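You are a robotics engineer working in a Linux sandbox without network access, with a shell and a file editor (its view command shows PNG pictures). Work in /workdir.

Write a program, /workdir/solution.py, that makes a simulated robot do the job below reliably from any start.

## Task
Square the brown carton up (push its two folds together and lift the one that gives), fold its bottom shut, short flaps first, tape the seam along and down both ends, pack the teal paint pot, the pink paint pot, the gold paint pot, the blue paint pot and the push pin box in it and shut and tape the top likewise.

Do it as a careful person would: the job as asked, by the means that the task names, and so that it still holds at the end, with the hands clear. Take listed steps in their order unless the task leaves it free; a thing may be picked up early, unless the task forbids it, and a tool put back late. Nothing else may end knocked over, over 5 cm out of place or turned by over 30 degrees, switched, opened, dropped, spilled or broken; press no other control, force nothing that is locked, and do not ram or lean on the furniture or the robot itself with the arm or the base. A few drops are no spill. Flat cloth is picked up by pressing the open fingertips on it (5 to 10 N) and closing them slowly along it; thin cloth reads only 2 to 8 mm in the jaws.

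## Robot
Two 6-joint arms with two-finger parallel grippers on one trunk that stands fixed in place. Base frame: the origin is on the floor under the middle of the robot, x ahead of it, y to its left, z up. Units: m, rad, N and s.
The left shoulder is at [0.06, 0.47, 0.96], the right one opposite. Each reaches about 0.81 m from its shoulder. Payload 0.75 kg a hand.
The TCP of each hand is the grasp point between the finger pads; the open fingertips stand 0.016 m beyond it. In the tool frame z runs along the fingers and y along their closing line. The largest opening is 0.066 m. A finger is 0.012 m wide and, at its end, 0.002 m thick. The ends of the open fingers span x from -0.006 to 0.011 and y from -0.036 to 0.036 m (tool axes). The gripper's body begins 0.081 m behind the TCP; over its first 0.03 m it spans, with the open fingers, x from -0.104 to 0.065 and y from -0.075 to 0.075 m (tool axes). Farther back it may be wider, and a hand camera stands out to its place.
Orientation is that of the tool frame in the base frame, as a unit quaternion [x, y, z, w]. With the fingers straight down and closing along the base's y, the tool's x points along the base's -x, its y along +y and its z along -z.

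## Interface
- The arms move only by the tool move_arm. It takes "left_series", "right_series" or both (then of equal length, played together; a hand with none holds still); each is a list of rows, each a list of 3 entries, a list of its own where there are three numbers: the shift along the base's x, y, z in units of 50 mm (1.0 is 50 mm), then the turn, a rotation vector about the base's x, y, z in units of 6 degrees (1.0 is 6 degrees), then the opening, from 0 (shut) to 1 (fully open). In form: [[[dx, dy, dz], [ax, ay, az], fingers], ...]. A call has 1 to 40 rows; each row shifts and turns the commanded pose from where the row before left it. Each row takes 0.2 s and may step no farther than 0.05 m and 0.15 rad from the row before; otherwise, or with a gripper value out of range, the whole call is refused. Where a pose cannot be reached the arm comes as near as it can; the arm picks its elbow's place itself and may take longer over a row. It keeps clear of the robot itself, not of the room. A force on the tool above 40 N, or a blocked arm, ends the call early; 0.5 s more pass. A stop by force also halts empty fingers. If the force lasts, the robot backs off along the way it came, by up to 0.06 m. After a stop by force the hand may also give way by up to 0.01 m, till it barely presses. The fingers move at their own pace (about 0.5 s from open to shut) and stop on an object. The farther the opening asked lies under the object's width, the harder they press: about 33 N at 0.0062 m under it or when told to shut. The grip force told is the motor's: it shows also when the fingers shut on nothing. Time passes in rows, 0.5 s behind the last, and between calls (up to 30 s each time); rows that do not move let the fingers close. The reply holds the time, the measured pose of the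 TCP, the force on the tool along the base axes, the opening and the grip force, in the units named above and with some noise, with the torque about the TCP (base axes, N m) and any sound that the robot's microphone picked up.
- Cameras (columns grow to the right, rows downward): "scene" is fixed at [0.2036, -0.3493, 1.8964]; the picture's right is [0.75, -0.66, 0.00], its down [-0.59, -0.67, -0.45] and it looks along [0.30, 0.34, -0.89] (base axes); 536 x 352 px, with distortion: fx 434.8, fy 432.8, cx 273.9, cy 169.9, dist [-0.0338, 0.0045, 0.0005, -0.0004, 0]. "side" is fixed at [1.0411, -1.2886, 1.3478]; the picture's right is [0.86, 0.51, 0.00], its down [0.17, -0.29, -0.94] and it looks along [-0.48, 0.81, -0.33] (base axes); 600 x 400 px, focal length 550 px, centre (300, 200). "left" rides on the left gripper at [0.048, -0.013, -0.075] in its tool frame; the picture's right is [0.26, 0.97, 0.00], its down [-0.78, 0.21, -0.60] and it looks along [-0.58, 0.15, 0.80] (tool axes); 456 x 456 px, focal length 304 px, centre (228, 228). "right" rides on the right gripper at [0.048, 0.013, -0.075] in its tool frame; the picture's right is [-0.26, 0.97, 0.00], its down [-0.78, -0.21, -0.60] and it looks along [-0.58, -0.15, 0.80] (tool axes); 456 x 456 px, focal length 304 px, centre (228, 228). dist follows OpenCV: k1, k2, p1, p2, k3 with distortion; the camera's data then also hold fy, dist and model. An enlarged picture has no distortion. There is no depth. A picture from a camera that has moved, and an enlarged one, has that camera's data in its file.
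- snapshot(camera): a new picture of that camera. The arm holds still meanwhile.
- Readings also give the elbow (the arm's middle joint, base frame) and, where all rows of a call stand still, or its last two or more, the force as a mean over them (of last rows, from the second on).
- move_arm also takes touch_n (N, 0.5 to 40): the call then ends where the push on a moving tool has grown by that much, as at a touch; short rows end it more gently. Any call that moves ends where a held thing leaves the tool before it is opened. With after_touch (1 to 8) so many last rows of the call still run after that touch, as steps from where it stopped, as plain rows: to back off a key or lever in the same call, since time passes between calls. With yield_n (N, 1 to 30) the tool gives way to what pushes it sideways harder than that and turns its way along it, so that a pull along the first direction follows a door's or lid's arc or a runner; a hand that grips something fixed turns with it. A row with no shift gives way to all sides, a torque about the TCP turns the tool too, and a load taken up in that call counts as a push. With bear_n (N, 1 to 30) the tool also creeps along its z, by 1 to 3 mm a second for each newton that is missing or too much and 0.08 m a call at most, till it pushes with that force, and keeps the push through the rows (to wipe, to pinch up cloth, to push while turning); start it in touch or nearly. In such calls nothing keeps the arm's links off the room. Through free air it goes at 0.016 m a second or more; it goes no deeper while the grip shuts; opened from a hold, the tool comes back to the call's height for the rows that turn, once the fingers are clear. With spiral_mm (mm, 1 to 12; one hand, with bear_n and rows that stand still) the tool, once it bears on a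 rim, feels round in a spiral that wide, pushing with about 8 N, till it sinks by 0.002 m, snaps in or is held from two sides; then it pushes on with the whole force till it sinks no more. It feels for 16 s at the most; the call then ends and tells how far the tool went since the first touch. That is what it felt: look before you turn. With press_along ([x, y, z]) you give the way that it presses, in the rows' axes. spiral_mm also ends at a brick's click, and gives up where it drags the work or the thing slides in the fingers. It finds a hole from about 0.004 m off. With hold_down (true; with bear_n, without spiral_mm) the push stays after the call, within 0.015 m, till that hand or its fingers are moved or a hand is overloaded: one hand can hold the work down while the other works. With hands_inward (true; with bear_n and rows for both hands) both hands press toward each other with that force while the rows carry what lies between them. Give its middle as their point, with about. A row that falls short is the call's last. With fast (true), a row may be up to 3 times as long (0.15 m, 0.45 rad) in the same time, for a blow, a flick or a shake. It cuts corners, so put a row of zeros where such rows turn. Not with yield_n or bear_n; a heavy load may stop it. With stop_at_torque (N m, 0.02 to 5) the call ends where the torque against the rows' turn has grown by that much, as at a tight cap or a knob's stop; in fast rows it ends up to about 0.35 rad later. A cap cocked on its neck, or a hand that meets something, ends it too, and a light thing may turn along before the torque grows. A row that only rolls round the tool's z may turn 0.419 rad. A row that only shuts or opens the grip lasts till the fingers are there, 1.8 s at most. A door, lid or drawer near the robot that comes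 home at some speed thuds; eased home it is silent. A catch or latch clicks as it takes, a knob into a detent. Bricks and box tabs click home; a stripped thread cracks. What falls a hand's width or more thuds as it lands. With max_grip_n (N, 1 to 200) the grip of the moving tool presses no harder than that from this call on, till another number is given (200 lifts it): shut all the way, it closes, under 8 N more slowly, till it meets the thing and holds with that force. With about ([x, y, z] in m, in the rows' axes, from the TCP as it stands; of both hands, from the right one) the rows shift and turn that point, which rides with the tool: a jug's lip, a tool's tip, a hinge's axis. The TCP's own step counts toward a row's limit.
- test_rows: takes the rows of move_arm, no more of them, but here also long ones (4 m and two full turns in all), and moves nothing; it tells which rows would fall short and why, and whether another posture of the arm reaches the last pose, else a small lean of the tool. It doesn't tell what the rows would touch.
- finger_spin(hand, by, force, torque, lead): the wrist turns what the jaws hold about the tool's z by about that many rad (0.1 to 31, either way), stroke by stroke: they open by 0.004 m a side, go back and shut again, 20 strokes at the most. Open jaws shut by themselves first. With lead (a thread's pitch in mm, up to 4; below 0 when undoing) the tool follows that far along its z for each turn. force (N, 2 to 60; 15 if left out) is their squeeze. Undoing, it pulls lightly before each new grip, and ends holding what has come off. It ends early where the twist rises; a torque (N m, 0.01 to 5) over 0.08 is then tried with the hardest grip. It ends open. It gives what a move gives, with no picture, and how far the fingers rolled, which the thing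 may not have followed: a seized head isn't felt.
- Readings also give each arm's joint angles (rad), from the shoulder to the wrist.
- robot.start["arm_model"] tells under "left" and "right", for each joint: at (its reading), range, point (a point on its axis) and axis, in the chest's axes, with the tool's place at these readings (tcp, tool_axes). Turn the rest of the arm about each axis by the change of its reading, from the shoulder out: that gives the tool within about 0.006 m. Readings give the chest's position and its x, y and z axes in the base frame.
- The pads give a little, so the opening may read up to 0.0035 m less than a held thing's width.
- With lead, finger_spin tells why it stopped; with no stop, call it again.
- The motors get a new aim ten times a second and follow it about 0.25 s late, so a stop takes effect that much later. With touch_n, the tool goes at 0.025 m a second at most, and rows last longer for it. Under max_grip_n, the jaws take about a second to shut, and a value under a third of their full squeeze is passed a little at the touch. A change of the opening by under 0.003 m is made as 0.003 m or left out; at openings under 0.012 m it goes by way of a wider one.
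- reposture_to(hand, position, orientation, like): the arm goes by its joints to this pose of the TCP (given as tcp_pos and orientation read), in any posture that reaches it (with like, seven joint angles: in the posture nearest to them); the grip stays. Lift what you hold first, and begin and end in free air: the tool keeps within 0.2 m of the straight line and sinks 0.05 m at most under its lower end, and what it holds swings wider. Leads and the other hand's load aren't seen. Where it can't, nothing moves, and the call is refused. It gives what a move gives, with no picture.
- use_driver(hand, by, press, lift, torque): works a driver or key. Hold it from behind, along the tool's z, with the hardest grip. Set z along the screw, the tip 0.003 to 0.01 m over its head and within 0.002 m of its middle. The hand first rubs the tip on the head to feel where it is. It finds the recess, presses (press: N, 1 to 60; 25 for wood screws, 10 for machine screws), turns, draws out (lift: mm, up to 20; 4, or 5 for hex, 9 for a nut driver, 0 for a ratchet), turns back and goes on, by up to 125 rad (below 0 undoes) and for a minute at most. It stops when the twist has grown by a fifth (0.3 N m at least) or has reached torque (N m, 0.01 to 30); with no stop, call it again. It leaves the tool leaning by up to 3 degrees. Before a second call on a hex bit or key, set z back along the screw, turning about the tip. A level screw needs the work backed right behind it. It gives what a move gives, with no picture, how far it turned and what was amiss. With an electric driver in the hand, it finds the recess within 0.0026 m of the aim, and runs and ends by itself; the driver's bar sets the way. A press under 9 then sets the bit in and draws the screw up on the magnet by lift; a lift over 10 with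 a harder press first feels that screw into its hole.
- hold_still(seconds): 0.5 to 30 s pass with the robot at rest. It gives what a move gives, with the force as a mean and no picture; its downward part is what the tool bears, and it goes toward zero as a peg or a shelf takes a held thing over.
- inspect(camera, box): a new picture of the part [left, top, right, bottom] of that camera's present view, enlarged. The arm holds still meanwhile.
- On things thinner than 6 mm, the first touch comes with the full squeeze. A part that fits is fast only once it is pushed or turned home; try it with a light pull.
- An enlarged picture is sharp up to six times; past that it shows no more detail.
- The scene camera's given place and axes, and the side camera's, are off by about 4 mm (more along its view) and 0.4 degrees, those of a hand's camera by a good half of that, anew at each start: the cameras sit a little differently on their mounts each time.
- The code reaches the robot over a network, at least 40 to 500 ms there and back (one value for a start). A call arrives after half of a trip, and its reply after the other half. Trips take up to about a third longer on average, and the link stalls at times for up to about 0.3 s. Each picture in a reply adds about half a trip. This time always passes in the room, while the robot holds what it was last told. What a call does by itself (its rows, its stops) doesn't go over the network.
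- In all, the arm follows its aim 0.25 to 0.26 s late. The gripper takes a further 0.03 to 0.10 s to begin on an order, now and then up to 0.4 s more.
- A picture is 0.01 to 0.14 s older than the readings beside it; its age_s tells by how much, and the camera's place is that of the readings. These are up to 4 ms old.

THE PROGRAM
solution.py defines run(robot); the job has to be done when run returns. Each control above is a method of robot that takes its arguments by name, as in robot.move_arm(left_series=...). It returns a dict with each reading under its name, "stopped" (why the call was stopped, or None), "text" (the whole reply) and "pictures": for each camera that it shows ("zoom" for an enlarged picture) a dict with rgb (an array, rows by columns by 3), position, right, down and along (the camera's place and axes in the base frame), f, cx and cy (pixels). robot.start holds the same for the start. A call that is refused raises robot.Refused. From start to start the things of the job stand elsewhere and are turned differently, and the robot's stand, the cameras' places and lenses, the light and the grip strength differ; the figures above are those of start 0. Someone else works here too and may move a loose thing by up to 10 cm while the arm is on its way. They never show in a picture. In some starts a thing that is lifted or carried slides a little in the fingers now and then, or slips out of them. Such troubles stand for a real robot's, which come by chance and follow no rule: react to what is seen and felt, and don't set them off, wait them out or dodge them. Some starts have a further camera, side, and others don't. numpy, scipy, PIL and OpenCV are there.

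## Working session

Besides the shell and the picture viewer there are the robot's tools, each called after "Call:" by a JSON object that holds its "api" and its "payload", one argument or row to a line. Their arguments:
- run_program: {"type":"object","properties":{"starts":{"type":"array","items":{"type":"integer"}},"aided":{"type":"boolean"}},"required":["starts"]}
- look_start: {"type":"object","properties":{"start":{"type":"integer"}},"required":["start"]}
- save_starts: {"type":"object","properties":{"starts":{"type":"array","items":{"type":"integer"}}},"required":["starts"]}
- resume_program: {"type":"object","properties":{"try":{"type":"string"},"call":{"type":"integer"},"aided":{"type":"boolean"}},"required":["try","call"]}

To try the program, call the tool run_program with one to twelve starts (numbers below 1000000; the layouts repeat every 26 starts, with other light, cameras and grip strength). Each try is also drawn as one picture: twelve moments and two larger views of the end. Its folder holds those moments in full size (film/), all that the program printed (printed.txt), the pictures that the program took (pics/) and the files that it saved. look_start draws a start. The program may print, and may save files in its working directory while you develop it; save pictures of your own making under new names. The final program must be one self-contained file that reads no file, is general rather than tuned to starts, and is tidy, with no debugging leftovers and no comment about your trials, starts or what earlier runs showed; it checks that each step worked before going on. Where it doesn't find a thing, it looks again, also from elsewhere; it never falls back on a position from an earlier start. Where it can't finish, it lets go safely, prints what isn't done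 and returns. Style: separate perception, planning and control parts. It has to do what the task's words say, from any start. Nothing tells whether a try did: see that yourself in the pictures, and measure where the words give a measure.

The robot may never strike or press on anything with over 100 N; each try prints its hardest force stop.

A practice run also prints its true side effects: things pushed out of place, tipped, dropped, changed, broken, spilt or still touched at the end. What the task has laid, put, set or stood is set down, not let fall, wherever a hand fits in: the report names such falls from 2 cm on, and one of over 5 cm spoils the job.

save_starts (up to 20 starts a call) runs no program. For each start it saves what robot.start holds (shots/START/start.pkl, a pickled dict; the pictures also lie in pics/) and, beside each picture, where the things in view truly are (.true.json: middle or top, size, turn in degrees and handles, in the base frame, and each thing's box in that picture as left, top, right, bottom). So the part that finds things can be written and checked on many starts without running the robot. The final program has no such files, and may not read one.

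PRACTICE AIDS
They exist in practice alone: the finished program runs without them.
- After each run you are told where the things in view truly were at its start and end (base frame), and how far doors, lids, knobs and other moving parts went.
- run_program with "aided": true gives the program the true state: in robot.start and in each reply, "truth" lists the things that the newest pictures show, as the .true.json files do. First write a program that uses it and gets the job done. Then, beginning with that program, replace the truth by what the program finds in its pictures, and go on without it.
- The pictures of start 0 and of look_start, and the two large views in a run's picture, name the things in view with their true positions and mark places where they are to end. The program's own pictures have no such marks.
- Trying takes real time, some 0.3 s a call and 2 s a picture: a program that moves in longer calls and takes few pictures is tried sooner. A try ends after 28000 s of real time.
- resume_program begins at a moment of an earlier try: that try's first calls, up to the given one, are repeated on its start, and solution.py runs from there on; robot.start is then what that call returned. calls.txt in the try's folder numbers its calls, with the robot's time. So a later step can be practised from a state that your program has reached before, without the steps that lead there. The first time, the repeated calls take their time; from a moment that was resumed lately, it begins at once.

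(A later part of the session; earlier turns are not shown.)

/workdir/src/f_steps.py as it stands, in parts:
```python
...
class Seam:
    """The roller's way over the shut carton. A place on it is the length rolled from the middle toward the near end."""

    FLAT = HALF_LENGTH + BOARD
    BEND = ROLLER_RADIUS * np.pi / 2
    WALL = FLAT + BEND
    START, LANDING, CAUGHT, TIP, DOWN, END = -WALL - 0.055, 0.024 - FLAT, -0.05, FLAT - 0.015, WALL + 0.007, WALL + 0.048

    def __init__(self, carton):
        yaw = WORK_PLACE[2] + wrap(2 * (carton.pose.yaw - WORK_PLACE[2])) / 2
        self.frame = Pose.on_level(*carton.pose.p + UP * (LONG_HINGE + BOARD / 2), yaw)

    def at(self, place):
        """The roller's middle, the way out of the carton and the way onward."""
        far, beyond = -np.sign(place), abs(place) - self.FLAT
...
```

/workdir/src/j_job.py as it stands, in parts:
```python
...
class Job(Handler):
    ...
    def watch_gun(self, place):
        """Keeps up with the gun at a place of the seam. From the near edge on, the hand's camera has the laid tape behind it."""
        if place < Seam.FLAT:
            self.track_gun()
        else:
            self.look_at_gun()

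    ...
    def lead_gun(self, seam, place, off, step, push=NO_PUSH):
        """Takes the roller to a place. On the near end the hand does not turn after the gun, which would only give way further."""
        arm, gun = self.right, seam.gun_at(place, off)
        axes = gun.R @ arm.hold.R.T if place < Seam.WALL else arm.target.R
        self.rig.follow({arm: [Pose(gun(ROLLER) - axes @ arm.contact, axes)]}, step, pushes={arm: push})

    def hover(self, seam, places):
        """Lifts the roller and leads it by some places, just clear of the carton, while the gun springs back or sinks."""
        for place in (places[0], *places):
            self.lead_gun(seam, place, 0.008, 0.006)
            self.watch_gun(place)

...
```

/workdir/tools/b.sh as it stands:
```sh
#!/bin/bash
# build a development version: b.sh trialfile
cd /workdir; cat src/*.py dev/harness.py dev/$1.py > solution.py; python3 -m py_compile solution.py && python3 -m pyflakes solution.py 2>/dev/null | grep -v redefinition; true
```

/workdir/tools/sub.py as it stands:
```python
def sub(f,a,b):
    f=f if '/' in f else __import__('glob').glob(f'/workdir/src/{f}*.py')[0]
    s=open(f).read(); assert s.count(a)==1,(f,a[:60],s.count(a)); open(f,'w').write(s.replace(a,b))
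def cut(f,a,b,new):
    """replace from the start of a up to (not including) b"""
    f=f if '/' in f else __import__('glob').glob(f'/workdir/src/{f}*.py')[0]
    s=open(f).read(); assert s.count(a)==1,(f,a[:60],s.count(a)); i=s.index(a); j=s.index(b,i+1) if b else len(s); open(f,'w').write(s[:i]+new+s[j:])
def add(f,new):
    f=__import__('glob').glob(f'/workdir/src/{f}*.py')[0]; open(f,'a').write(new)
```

```bash
cd /workdir; cat tools/near.sh; cat dev/harness.py; cat src/k_run.py
```

```text
#!/bin/bash
# near.sh RUN : the near end of each stroke
grep -E "  tape -?[0-9]|gun seen|heard: snap|redness|> put_back" /workdir/runs/$1*/log.txt | awk '/tape -1[1-9][0-9] /{f=1} /> put_back/{f=0} /redness/{if (r++%2==0) print; next} f' | sed 's/ C [0-9]* -[0-9]* -[0-9]*//; s/gun seen None | hold [^r]*//; s/EST [^r]*/E /; s/ grip.*//; s/     */ /' | cut -c1-90 | head -${2:-50}


# ---------------------------------------------------------------- development harness
import builtins, glob, io, pickle, time, traceback
np.set_printoptions(precision=3, suppress=True, linewidth=200)
CALLS = [0]; TRUE = {}; REC = []; JOB = [None]
def print(*a):
    with open('log.txt', 'a') as f: builtins.print(f'#{CALLS[0]}', *a, file=f)
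def mm(v): return ' '.join(f'{x*1e3:.1f}' for x in np.ravel(v))
def m0(v): return ' '.join(f'{x*1e3:.0f}' for x in np.ravel(v))
def dg(v): return ' '.join(f'{math.degrees(x):.1f}' for x in np.ravel(v))
def angles():
    t = TRUE.get('brown carton inside', {})
    return 'TRUE ' + ' '.join(n.split()[2][0] + n.split()[3][0].upper() + f"={t['now']:.0f}" for n, t in sorted(TRUE.items()) if 'now' in t and t['fresh'] and abs(t['now']) > 1 and 'back wall' not in n)
class Spy:
    def __init__(s, r): s._r = r; s.start = r.start; s.Refused = r.Refused
    def __getattr__(s, n):
        f = getattr(s._r, n)
        def g(**kw):
            CALLS[0] += 1; r = f(**kw)
            if 'truth' in r:
                for t in TRUE.values(): t['fresh'] = False
                TRUE.update({t['name']: {**t, 'fresh': True} for t in r['truth']})
            ex = [l for l in r['text'].split('\n') if l.startswith('heard')]
            if ex or r.get('stopped'): print('   ', *ex, r.get('stopped') or '')
            if n == 'move_arm' and JOB[0]:
                for a in JOB[0].arms:
                    if a.hand + '_series' in kw:
                        a.read(r); REC.append((CALLS[0], a.hand, a.goal, a.q, a.nominal.joints([a.aim])[0], a.heading, a.push, a.force, r[a.hand + '_wrist_torque'], len(kw[a.hand + '_series'])))
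                        if VERBOSE[0]:
                            g = a.target.gap_to(a.pose)
                            print('     ', a.hand[0], 'p', ' '.join(f'{x*1e3:.0f}' for x in a.pose.p), '| off', mm(g[:3]), '|', dg(g[3:]), '| push', a.push.round(0), 'F', a.force.round(0), 'w', mm(a.width))
                if VERBOSE[0] > 1: print('     ', angles())
            return r
        return g
VERBOSE = [0]
class P(pickle.Pickler):
    def persistent_id(s, o):
        if isinstance(o, Spy): return 'robot'
        if isinstance(o, type) and globals().get(o.__name__) is o: return o.__name__
class U(pickle.Unpickler):
    def persistent_load(s, i): return s.robot if i == 'robot' else globals()[i]
def checkpoint(job, tag):
    with open(f'cp_{tag}_{CALLS[0]}.pkl', 'wb') as f: P(f).dump((job, TRUE))
    print('== checkpoint', tag, '|', angles())
def restore(robot, run, tag):
    f = sorted(glob.glob(f'/workdir/runs/{run}*/cp_{tag}_*.pkl'))[0]
    u = U(open(f, 'rb')); u.robot = robot; job, t = u.load(); TRUE.update(t); CALLS[0] = int(f.split('_')[-1][:-4]); return job
TNAME = {GUN: 'red tape gun', CARTON: 'brown carton', LEAFLET: 'carton leaflet'}
def compare(thing):
    t = TRUE.get(TNAME.get(thing.name, thing.name))
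    if thing.name == CARTON:
        fl = ' '.join(w[0] + 'TB'[e > 0] + f'={math.degrees(a):.0f}' for (w, e), a in sorted(thing.flaps.items()) if abs(a) > .02)
        f = thing.wall_frame('front')
        return f'EST corner {dg(thing.corner)} {fl} front {mm(f.p)} yaw {dg(f.yaw)} | {angles()} front {t and (t["centre"], t["yaw"], t["tilt"])}'
    return f'EST {thing.name} {mm(thing.pose.p)} yaw {dg(thing.pose.yaw)} TRUE {t and (t["centre"], t["yaw"], t["tilt"], t["fresh"])}'
_measure = measure
def measure(views, thing, *a, **k):
    out, fit = _measure(views, thing, *a, **k)
    FITS.append(fit.matched)
    gunfit = {'measure_held', 'track_gun', 'fitted'} & {sys._getframe(1).f_code.co_name, sys._getframe(2).f_code.co_name}
    if not QUIET[0] and not gunfit: print('   measure', f'share {fit.share:.2f} of {fit.seen}', compare(out))
    if DRAW[0] > 1:
        with open(f'm_{CALLS[0]:03d}_{thing.name[:4]}.pkl', 'wb') as f: P(f).dump((views, thing, a, k, TRUE))
    if DRAW[0] and not gunfit:
        for i, v in enumerate(views):
            im = np.clip(v.rgb[..., ::-1] * 300, 0, 255).astype('uint8').copy()
            o = Outline(v, v.pose, Boxes(out.boxes() + [Box(b.name, b.pose, b.half, None, b.drum) for b in a[0]]))
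            if len(o.index):
                for p, inner, d, c in zip(o.pixels, o.inner, *o.search(v, np.full(len(o.index), 4.))):
                    cv2.circle(im, tuple(int(round(x * 8)) for x in p), 10, ((255, 128, 0) if inner else (0, 255, 0)) if abs(d) < 2 and c > .15 else (0, 0, 255), -1, cv2.LINE_AA, 3)
            cv2.imwrite(f'fit_{CALLS[0]:03d}_{thing.name[:4]}{i}.png', im)
    return out, fit
DRAW = [1]
def side(job, point, radius, cam='side'):
    P0 = job.rig.pics.get(cam)
    if P0 is None: return
    v = View(P0, camera_pose(P0)); px, d = v.project(vec(*point)); k = radius * v.focal / d
    job.rig.robot.inspect(camera=cam, box=[int(x) for x in (*np.clip(px - k, 0, v.size - 20), *np.clip(px + k, 20, v.size))])
def run(robot):
    robot = Spy(robot); t0 = time.process_time()
    if RESUME:
        def clock(run, tag):
            f = sorted(glob.glob(f'/workdir/runs/{run}*/cp_{tag}_*.pkl'))[0]; n = f.split('_')[-1][:-4]
            return [float(l.split()[1]) for l in open(f.rsplit('/', 1)[0] + '/calls.txt') if l.split()[0] == n][0]
        job = restore(robot, *(RESUME if isinstance(RESUME, tuple) else min(RESUME, key=lambda r: abs(clock(*r) - robot.start['clock']))))
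    else:
        job = Job(robot); job.rig.pics = {k: v for k, v in robot.start['pictures'].items() if k in ('side', 'scene')}
    JOB[0] = job
    try: trial(job)
    except Exception: print(traceback.format_exc())
    print('end, cpu', round(time.process_time() - t0, 1), angles()); pickle.dump(REC, open('rec.pkl', 'wb'))
angles_ = angles
side_ = side
def gun_truth(G0):
    from scipy.optimize import least_squares
    t = TRUE['red tape gun']; c = vec(*t['centre']); hd = vec(*t['handles'][0]) - c
    def res(v):
        G = turn(v) @ G0
        return np.r_[(G @ [-.0931, -.0176, 0] - hd) / .0006, (math.degrees(math.acos(np.clip(G[2, 2], -1, 1))) - t['tilt']) / .4, wrap(math.atan2(G[1, 0], G[0, 0]) - rad(t['yaw'])) * math.hypot(G[0, 0], G[1, 0]) / .006, v * .5]
    return Pose(c, turn(least_squares(res, np.zeros(3)).x) @ G0)
def gun_true_(job, seam=None):
    if not TRUE.get('red tape gun', {}).get('fresh'): return ''
    est = job.right.pose @ job.right.hold; g = gun_truth(est.R); h = g.inverse() @ job.right.pose
    out = f'| hold {mm(h.p)} rot {dg(rotvec_of(h.R @ np.diag([1., -1, -1])))}'
    if seam:
        t = TRUE['brown carton']; yaw = rad(t['yaw']); c = vec(*t['centre']); f = Pose.on_level(*c + heading(yaw + np.pi / 2) * (HALF_WIDTH + BOARD / 2) + UP * (LONG_HINGE + BOARD / 2), yaw)
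        if np.linalg.norm(f.p - seam.frame.p) > .05: f = Pose.on_level(*c - heading(yaw + np.pi / 2) * (HALF_WIDTH + BOARD / 2) + UP * (LONG_HINGE + BOARD / 2), yaw)
        out = f'| T {m0(f.inverse()(g(ROLLER)))} psi {math.degrees(math.atan2(-g.R[:, 0] @ seam.frame.R[:, 0], -g.R[2, 0])):.0f} C {m0(f.p[:2])} {t["yaw"]:.0f} sw {math.degrees(math.asin(g.R[:, 0] @ seam.frame.R[:, 1])):.1f}/{math.degrees(math.asin(est.R[:, 0] @ seam.frame.R[:, 1])):.1f} grip {m0(f.inverse()(g(GUN_GRIP))[1])}/{m0(seam.frame.inverse()(est(GUN_GRIP))[1])}'
    else: out += f' EST {mm(job.right.hold.inverse().p)} rot {dg(rotvec_of(job.right.hold.inverse().R @ np.diag([1., -1, -1])))}'
    return out
def _wrap(cls, name, after=None, before=None):
    f = getattr(cls, name)
    def g(self, *a, **k):
        if before: before(self, *a, **k)
        r = f(self, *a, **k)
        if after: after(self, r, *a, **k)
        return r
    setattr(cls, name, g)
def _short(a): return ' '.join(x if isinstance(x, str) else x.hand if isinstance(x, Arm) else '' for x in a)
for _n in 'lay_straight open_out stand_up steer fold_pair fold_long_flaps press_shut clamp take_stock put_in nudge shift_item take_gun tape_stroke put_back back_off search'.split():
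    _wrap(Job, _n, before=lambda s, *a, _n=_n, **k: print('>', _n, _short(a), '|', angles()))
_wrap(Job, 'tape_holds', after=lambda s, r, arm: print('tape_holds', arm.hand, r))
_wrap(Job, 'take_gun', after=lambda s, r: print('gun taken', mm(s.right.width), gun_true_(s)))
_wrap(Job, 'look_at_gun', after=lambda s, r, *a: print('gun seen', r, gun_true_(s), 'fit', *HELD))
HELD = []; _mh = measure_held
def measure_held(*a):
    r = _mh(*a); HELD[:] = r[1].matched, r[1].seen; return r
def _tr(s, r, *a):
    if TRACK[0]: print('   track', dg(rotvec_of(s.gun_seen.inverse().R @ np.diag([1., -1, -1]))), m0(s.gun_seen.inverse().p), FITS[-5:])
TRACK = [0]; FITS = []
_wrap(Job, 'track_gun', after=_tr)
_wrap(Job, 'look_at_load', after=lambda s, r, arm: print('hold', mm(arm.hold.p), dg(rotvec_of(arm.hold.R)), mm(arm.width), TRUE.get(arm.held, {}).get('tilt')))
_wrap(Rig, 'drive', after=lambda s, r, *a: print('     drive', mm(r), [round(float(np.linalg.norm(a.push)), 1) for a in s.arms.values()], angles(), TRUE.get('brown carton', {}).get('centre'), TRUE.get('brown carton', {}).get('yaw'), TRUE.get('brown carton', {}).get('tilt')))
def _follow(s, r, ways, *a, **k):
    job = JOB[0]
    if s.right in ways and s.right.held == GUN and 'brown carton' in TRUE and True:
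        seam = Seam(job.carton)
        if np.linalg.norm(s.right.pose(s.right.contact) - seam.frame.p) < .17:
            print('     tape', m0(seam.frame.inverse()(s.right.pose(s.right.contact))), m0(s.right.width), gun_true_(job, seam))
    elif len(ways) == 2 and np.any(s.left.push) and np.any(s.right.push) and sys._getframe(2).f_code.co_name in ("squeeze", "clamp"):
        t = TRUE.get('brown carton', {})
        print('     span', mm(np.linalg.norm(s.right.pose.p - s.left.pose.p) - np.linalg.norm(s.right.target.p - s.left.target.p)), angles(), t.get('centre'), t.get('tilt'))
import sys
_ts = tape_shown
def tape_shown(view, points, across):
    r = _ts(view, points, across)
    row = points[:, None] + np.outer(np.add.outer((-0.01, 0.01, -0.045, 0.045), (-0.004, 0, 0.004)), across)
    rgb = view.colours_at(view.project(row)[0]).reshape(-1, 4, 3, 3).mean(2); red = rgb[..., 0] - rgb[..., 1]
    print('   redness', ' '.join(f'{x:.1f}' if ok else '-' for x, ok in zip(red[:, :2].min(1) / red[:, 2:].mean(1), view.shows(row).all(1))))
    with open(f'ts_{CALLS[0]}.pkl', 'wb') as f: P(f).dump((view, points, across))
    return r
_wrap(Rig, 'follow', after=_follow)
TAGS = 'surveyed square bottom btaped over packed top done tidy'.split()
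def all_steps(job, first=0, last=9):
    for k, (what, step) in list(enumerate(job.steps()))[first:last]:
        t0 = time.process_time()
        try: step()
        except Trouble:
            print('FAILED', what, traceback.format_exc()); job.back_off(); return
        print('done:', what, 'cpu', round(time.process_time() - t0)); checkpoint(job, TAGS[k])
        if STOCK[0] and k: stock_test(job, k)
STOCK = [0]; QUIET = [0]
_take_stock = Job.take_stock
def take_stock(job):
    QUIET[0] = 1
    try: _take_stock(job)
    finally: QUIET[0] = 0
    print('stock', compare(job.carton))
Job.take_stock = take_stock
def stock_test(job, k):
    job.park(); keep = dict(job.world.things); c = job.carton; t0 = time.process_time()
    job.world.put(c.slid(.03, -.02, .1).changed(flaps={(w, c.upper_end): rad(58 if w == 'front' else 90 if k in (1, 2, 4, 5, 6) else 0) for w in WALLS}))
    print('STOCK TEST', compare(c))
    try: job.take_stock()
    except Trouble as e: print('stock FAILS', e)
    job.world.things = keep; print('stock cpu', round(time.process_time() - t0))
_drive = Rig.drive
def _drive2(s, *a):
    r = _drive(s, *a); job = JOB[0]
    if r > .009 and sys._getframe(1).f_code.co_name == 'push_flaps':
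        print('LAG pictures', angles())
        for a_ in job.arms: s.hand_view(a_)
        s.scene_view(job.carton.pose.p, .12); side(job, job.carton.pose.p + UP * .07, .12)
        with open(f'lag_{CALLS[0]}.pkl', 'wb') as f: P(f).dump((job, TRUE))
    return r
Rig.drive = _drive2


def run(robot):
    job = Job(robot)
    steps = job.steps()
    try:
        while steps:
            steps[0][1]()
            print("done:", steps.pop(0)[0])
    except Exception as trouble:
        print(f"stopped, as {trouble}. Not done: {', '.join(what for what, _ in steps)}")
        try:
            job.back_off()
        except Trouble as further:
            print(f"the hands could not be cleared: {further}")
```

```bash
cd /workdir; tools/near.sh 148_start57 70; sed -n 255,294p src/f_steps.py
```

```text
#433 tape -121 1 17 19 | T -111 5 22 psi -70 sw 1.8/0.4
#434 rot 5.0 -33.5 1.3 E rot 6.1 -32.3 4.4 fit 38 55
#435 tape -129 2 -3 19 | T -119 4 -0 psi -70 sw 1.7/0.7
#436 rot 5.4 -33.5 1.4 E rot 6.1 -32.4 4.5 fit 35 54
#437 tape -126 2 -1 19 | T -118 2 2 psi -70 sw 1.6/1.3
#438 rot 4.2 -32.0 2.1 E rot 5.2 -30.6 4.1 fit 36 56
#439 tape -119 3 -6 19 | T -113 -1 3 psi -73 sw -1.9/-0.6
#440 rot 3.7 -29.5 -0.7 E rot 4.0 -28.5 2.8 fit 38 56
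#441 tape -124 1 -11 19 | T -113 -1 5 psi -77 sw -2.9/-2.5
#442 rot 3.1 -28.3 -3.5 E rot 5.4 -26.9 -1.5 fit 39 49
#443 tape -125 1 -13 21 | T -114 -0 3 psi -80 sw -4.3/-4.4
#444 rot 3.5 -27.2 -8.0 E rot 4.0 -25.5 -3.3 fit 37 50
#445 tape -123 -0 -15 22 | T -114 2 4 psi -83 sw -5.1/-6.1
#446 rot 3.4 -26.5 -11.1 E rot 3.6 -24.5 -4.3 fit 37 49
#447 tape -123 -1 -19 23 | T -115 -1 5 psi -86 sw -6.3/-7.3
#448 rot 2.8 -25.5 -13.0 E rot 4.6 -23.5 -10.4 fit 44 52
#449 heard: snap 
#449 tape -104 -11 -44 20 | T -136 -26 -104 psi -63 sw -18.2/-11.8
#450 rot -4.7 -16.1 7.1 E rot -5.0 -18.2 -7.3 fit 22 49
#451 tape -131 -2 -13 20 | T -146 -1 -67 psi -64 sw -15.5/-15.2
#452 tape -109 -3 -13 20 | T -122 -2 -67 psi -64 sw -16.3/-16.1
#453 rot -5.2 -16.2 7.2 E rot -6.3 -19.6 -6.5 fit 25 53
#454 tape -119 -1 -39 20 | T -123 -6 -91 psi -62 sw -15.6/-14.2
#455 rot -5.4 -16.2 7.7 E rot -1.8 -16.8 -5.6 fit 26 46
#456 tape -134 -2 -19 20 | T -135 0 -67 psi -64 sw -15.5/-15.9
#457 tape -119 -2 -19 20 | T -124 2 -71 psi -63 sw -15.3/-16.2
#458 rot -5.0 -16.1 8.2 E rot -2.6 -16.8 -1.7 fit 29 51
#459 tape -120 1 -53 20 | T -123 2 -92 psi -62 sw -15.2/-15.7
#460 rot -5.3 -16.0 8.1 E rot -4.9 -16.2 4.1 fit 34 46
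#461 tape -131 -2 -51 20 | T -132 -5 -70 psi -64 sw -15.5/-15.6
#480 redness 1.9 1.9 1.9 1.9 1.9 1.9 1.9 1.9 1.9 1.9 1.9 1.8 1.4 1.1 1.0 1.0
#484 redness 1.9 1.9 1.9 1.9 1.9 1.9 1.9 1.9 1.9 2.0 1.9 1.8 1.1 1.0 1.0 1.0
#677 tape -120 2 16 19 | T -112 4 18 psi -69 sw 1.8/0.7
#678 rot 5.2 -34.3 1.7 E rot 5.9 -33.2 4.1 fit 39 54
#679 tape -129 0 -6 19 | T -120 1 -5 psi -69 sw 1.6/0.7
#680 rot 5.8 -34.2 1.1 E rot 6.9 -33.0 3.7 fit 39 53
#681 tape -122 -1 -12 20 | T -122 -26 -21 psi -66 sw -8.5/0.1
#682 rot -6.1 -23.8 6.6 E rot -4.6 -22.3 8.7 fit 38 54
#683 tape -131 -2 -6 20 | T -134 -0 -6 psi -65 sw -8.5/-9.6
#684 tape -119 0 -11 20 | T -121 2 -10 psi -66 sw -8.5/-9.6
#685 rot -6.0 -23.7 6.7 E rot -4.6 -22.3 8.7 fit 21 57
#686 tape -119 -0 -27 20 | T -121 2 -27 psi -65 sw -8.5/-9.6
#687 rot -5.8 -23.7 6.9 E rot -4.6 -22.3 8.7 fit 23 56
#688 tape -121 -0 -46 20 | T -122 1 -45 psi -65 sw -8.7/-9.5
#689 rot -6.0 -23.4 6.9 E rot -4.6 -22.3 8.7 fit 23 56
#690 tape -132 0 -47 20 | T -133 1 -47 psi -65 sw -8.5/-9.4
#691 heard: snap 
#708 redness 1.9 1.9 1.9 1.9 1.9 1.9 1.9 1.9 1.9 1.9 1.8 1.8 1.8 1.8 1.7 1.8
#712 redness 1.9 2.0 1.9 2.0 2.0 1.9 1.9 1.9 2.0 2.0 2.1 2.0 2.0 2.0 2.0 2.0
    outward = floor.R[:, 0] * np.sign(along)
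    for lean, side in itertools.product(degrees(12, 37, 4), (1, -1)):
        grip = grasp(pot, lean, floor.yaw + side * np.pi / 2).shifted(-outward * abs(along))
        start, end = grip.shifted(outward * min(abs(along) - 0.043, 0)), grip.shifted(outward * (POT_CORNER - 0.064))
        for above in entries(start):
            yield 0, [above, start, end, above]


GUN_GRIP, GUN_NOSE, GUN_CENTRE = vec(-0.052, -0.018, -0.014), vec(0.148, -0.018, -GUN_MIDDLE), vec(0.025, -0.01, 0)
GUN_TILT, GUN_OPENING, GUN_WEIGHT = rad(42), 0.054, 4.0
DEEP_GRIP = 0.021                   # a wider grip on the handle is a shallow one, in which the gun swivels
GUN_HOLD = Pose(GUN_GRIP - (0.003, 0, 0.005), turn_about(1, -GUN_TILT) @ np.diag([1, -1, -1])).inverse()
HOLD_DOWN = 17.0


def on_its_nose(pose, angle):
    """The pose of the lying gun with its handle raised."""
    return pose.turned(pose.R[:, 1] * angle, pose(GUN_NOSE))


def raising_gun_ways(gun):
    """Ways to take the gun's handle from above and to raise it in an arc, the hand keeping its orientation."""
    for lean, pitch, yaw in itertools.product((0, 2, -2, 4, -4), (0, 6), (0, 3, -3, 6, -6, 9, -9)):
        gripped = gun.pose.turned(UP * rad(yaw), gun.pose(GUN_GRIP))
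        axes = gripped.R @ turn(np.radians((lean, pitch, 0))) @ np.diag([1, -1, -1])
        arc = [Pose(on_its_nose(gripped, angle)(GUN_GRIP), axes) for angle in np.linspace(0, GUN_TILT + rad(pitch), 8)]
        yield abs(lean) / 4 + pitch / 15 + abs(yaw) / 12, [arc[0].shifted(UP * 0.11)] + arc + [arc[-1].shifted(UP * 0.06)]


def lowering_gun_ways(place, hold):
    """The other way round, for the gun as it lies in the hand."""
    tool = hold.inverse()
    tilt, grip = math.asin(tool.R[0, 2]), vec(tool.p[0] - 0.004, tool.p[1], GUN_GRIP[2])
    for yaw, pitch in itertools.product((0, 3, -3, 6, -6, 10, -10, 15, -15), (0, 6)):
        lying, angle = place.turned(UP * rad(yaw)), tilt + rad(pitch)
        landing = on_its_nose(lying, angle) @ tool
        arc = [Pose(on_its_nose(lying, part)(grip), landing.R) for part in np.linspace(angle, rad(2), 8)[1:]]
        yield abs(yaw) / 15 + pitch / 15, [landing.shifted(UP * 0.07), landing] + arc + [arc[-1].shifted(UP * 0.11)]
```

```bash
cd /workdir; PYTHONPATH=tools python3 - <<'E'
from sub import *
sub('f',"FLAT - 0.015, WALL + 0.007, WALL + 0.048","FLAT - 0.010, WALL + 0.012, WALL + 0.048")
sub('j',"self.lead_gun(seam, place, 0.008, 0.006)\n            self.watch_gun(place)","self.lead_gun(seam, place, 0.008 if place < Seam.WALL else 0.012, 0.006)\n            self.watch_gun(place)")
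E
cat dev/all.py; tools/b.sh all; cp -r src old/src_149
```

```text
RESUME=None
def trial(job):
    DRAW[0]=0
    all_steps(job)
```

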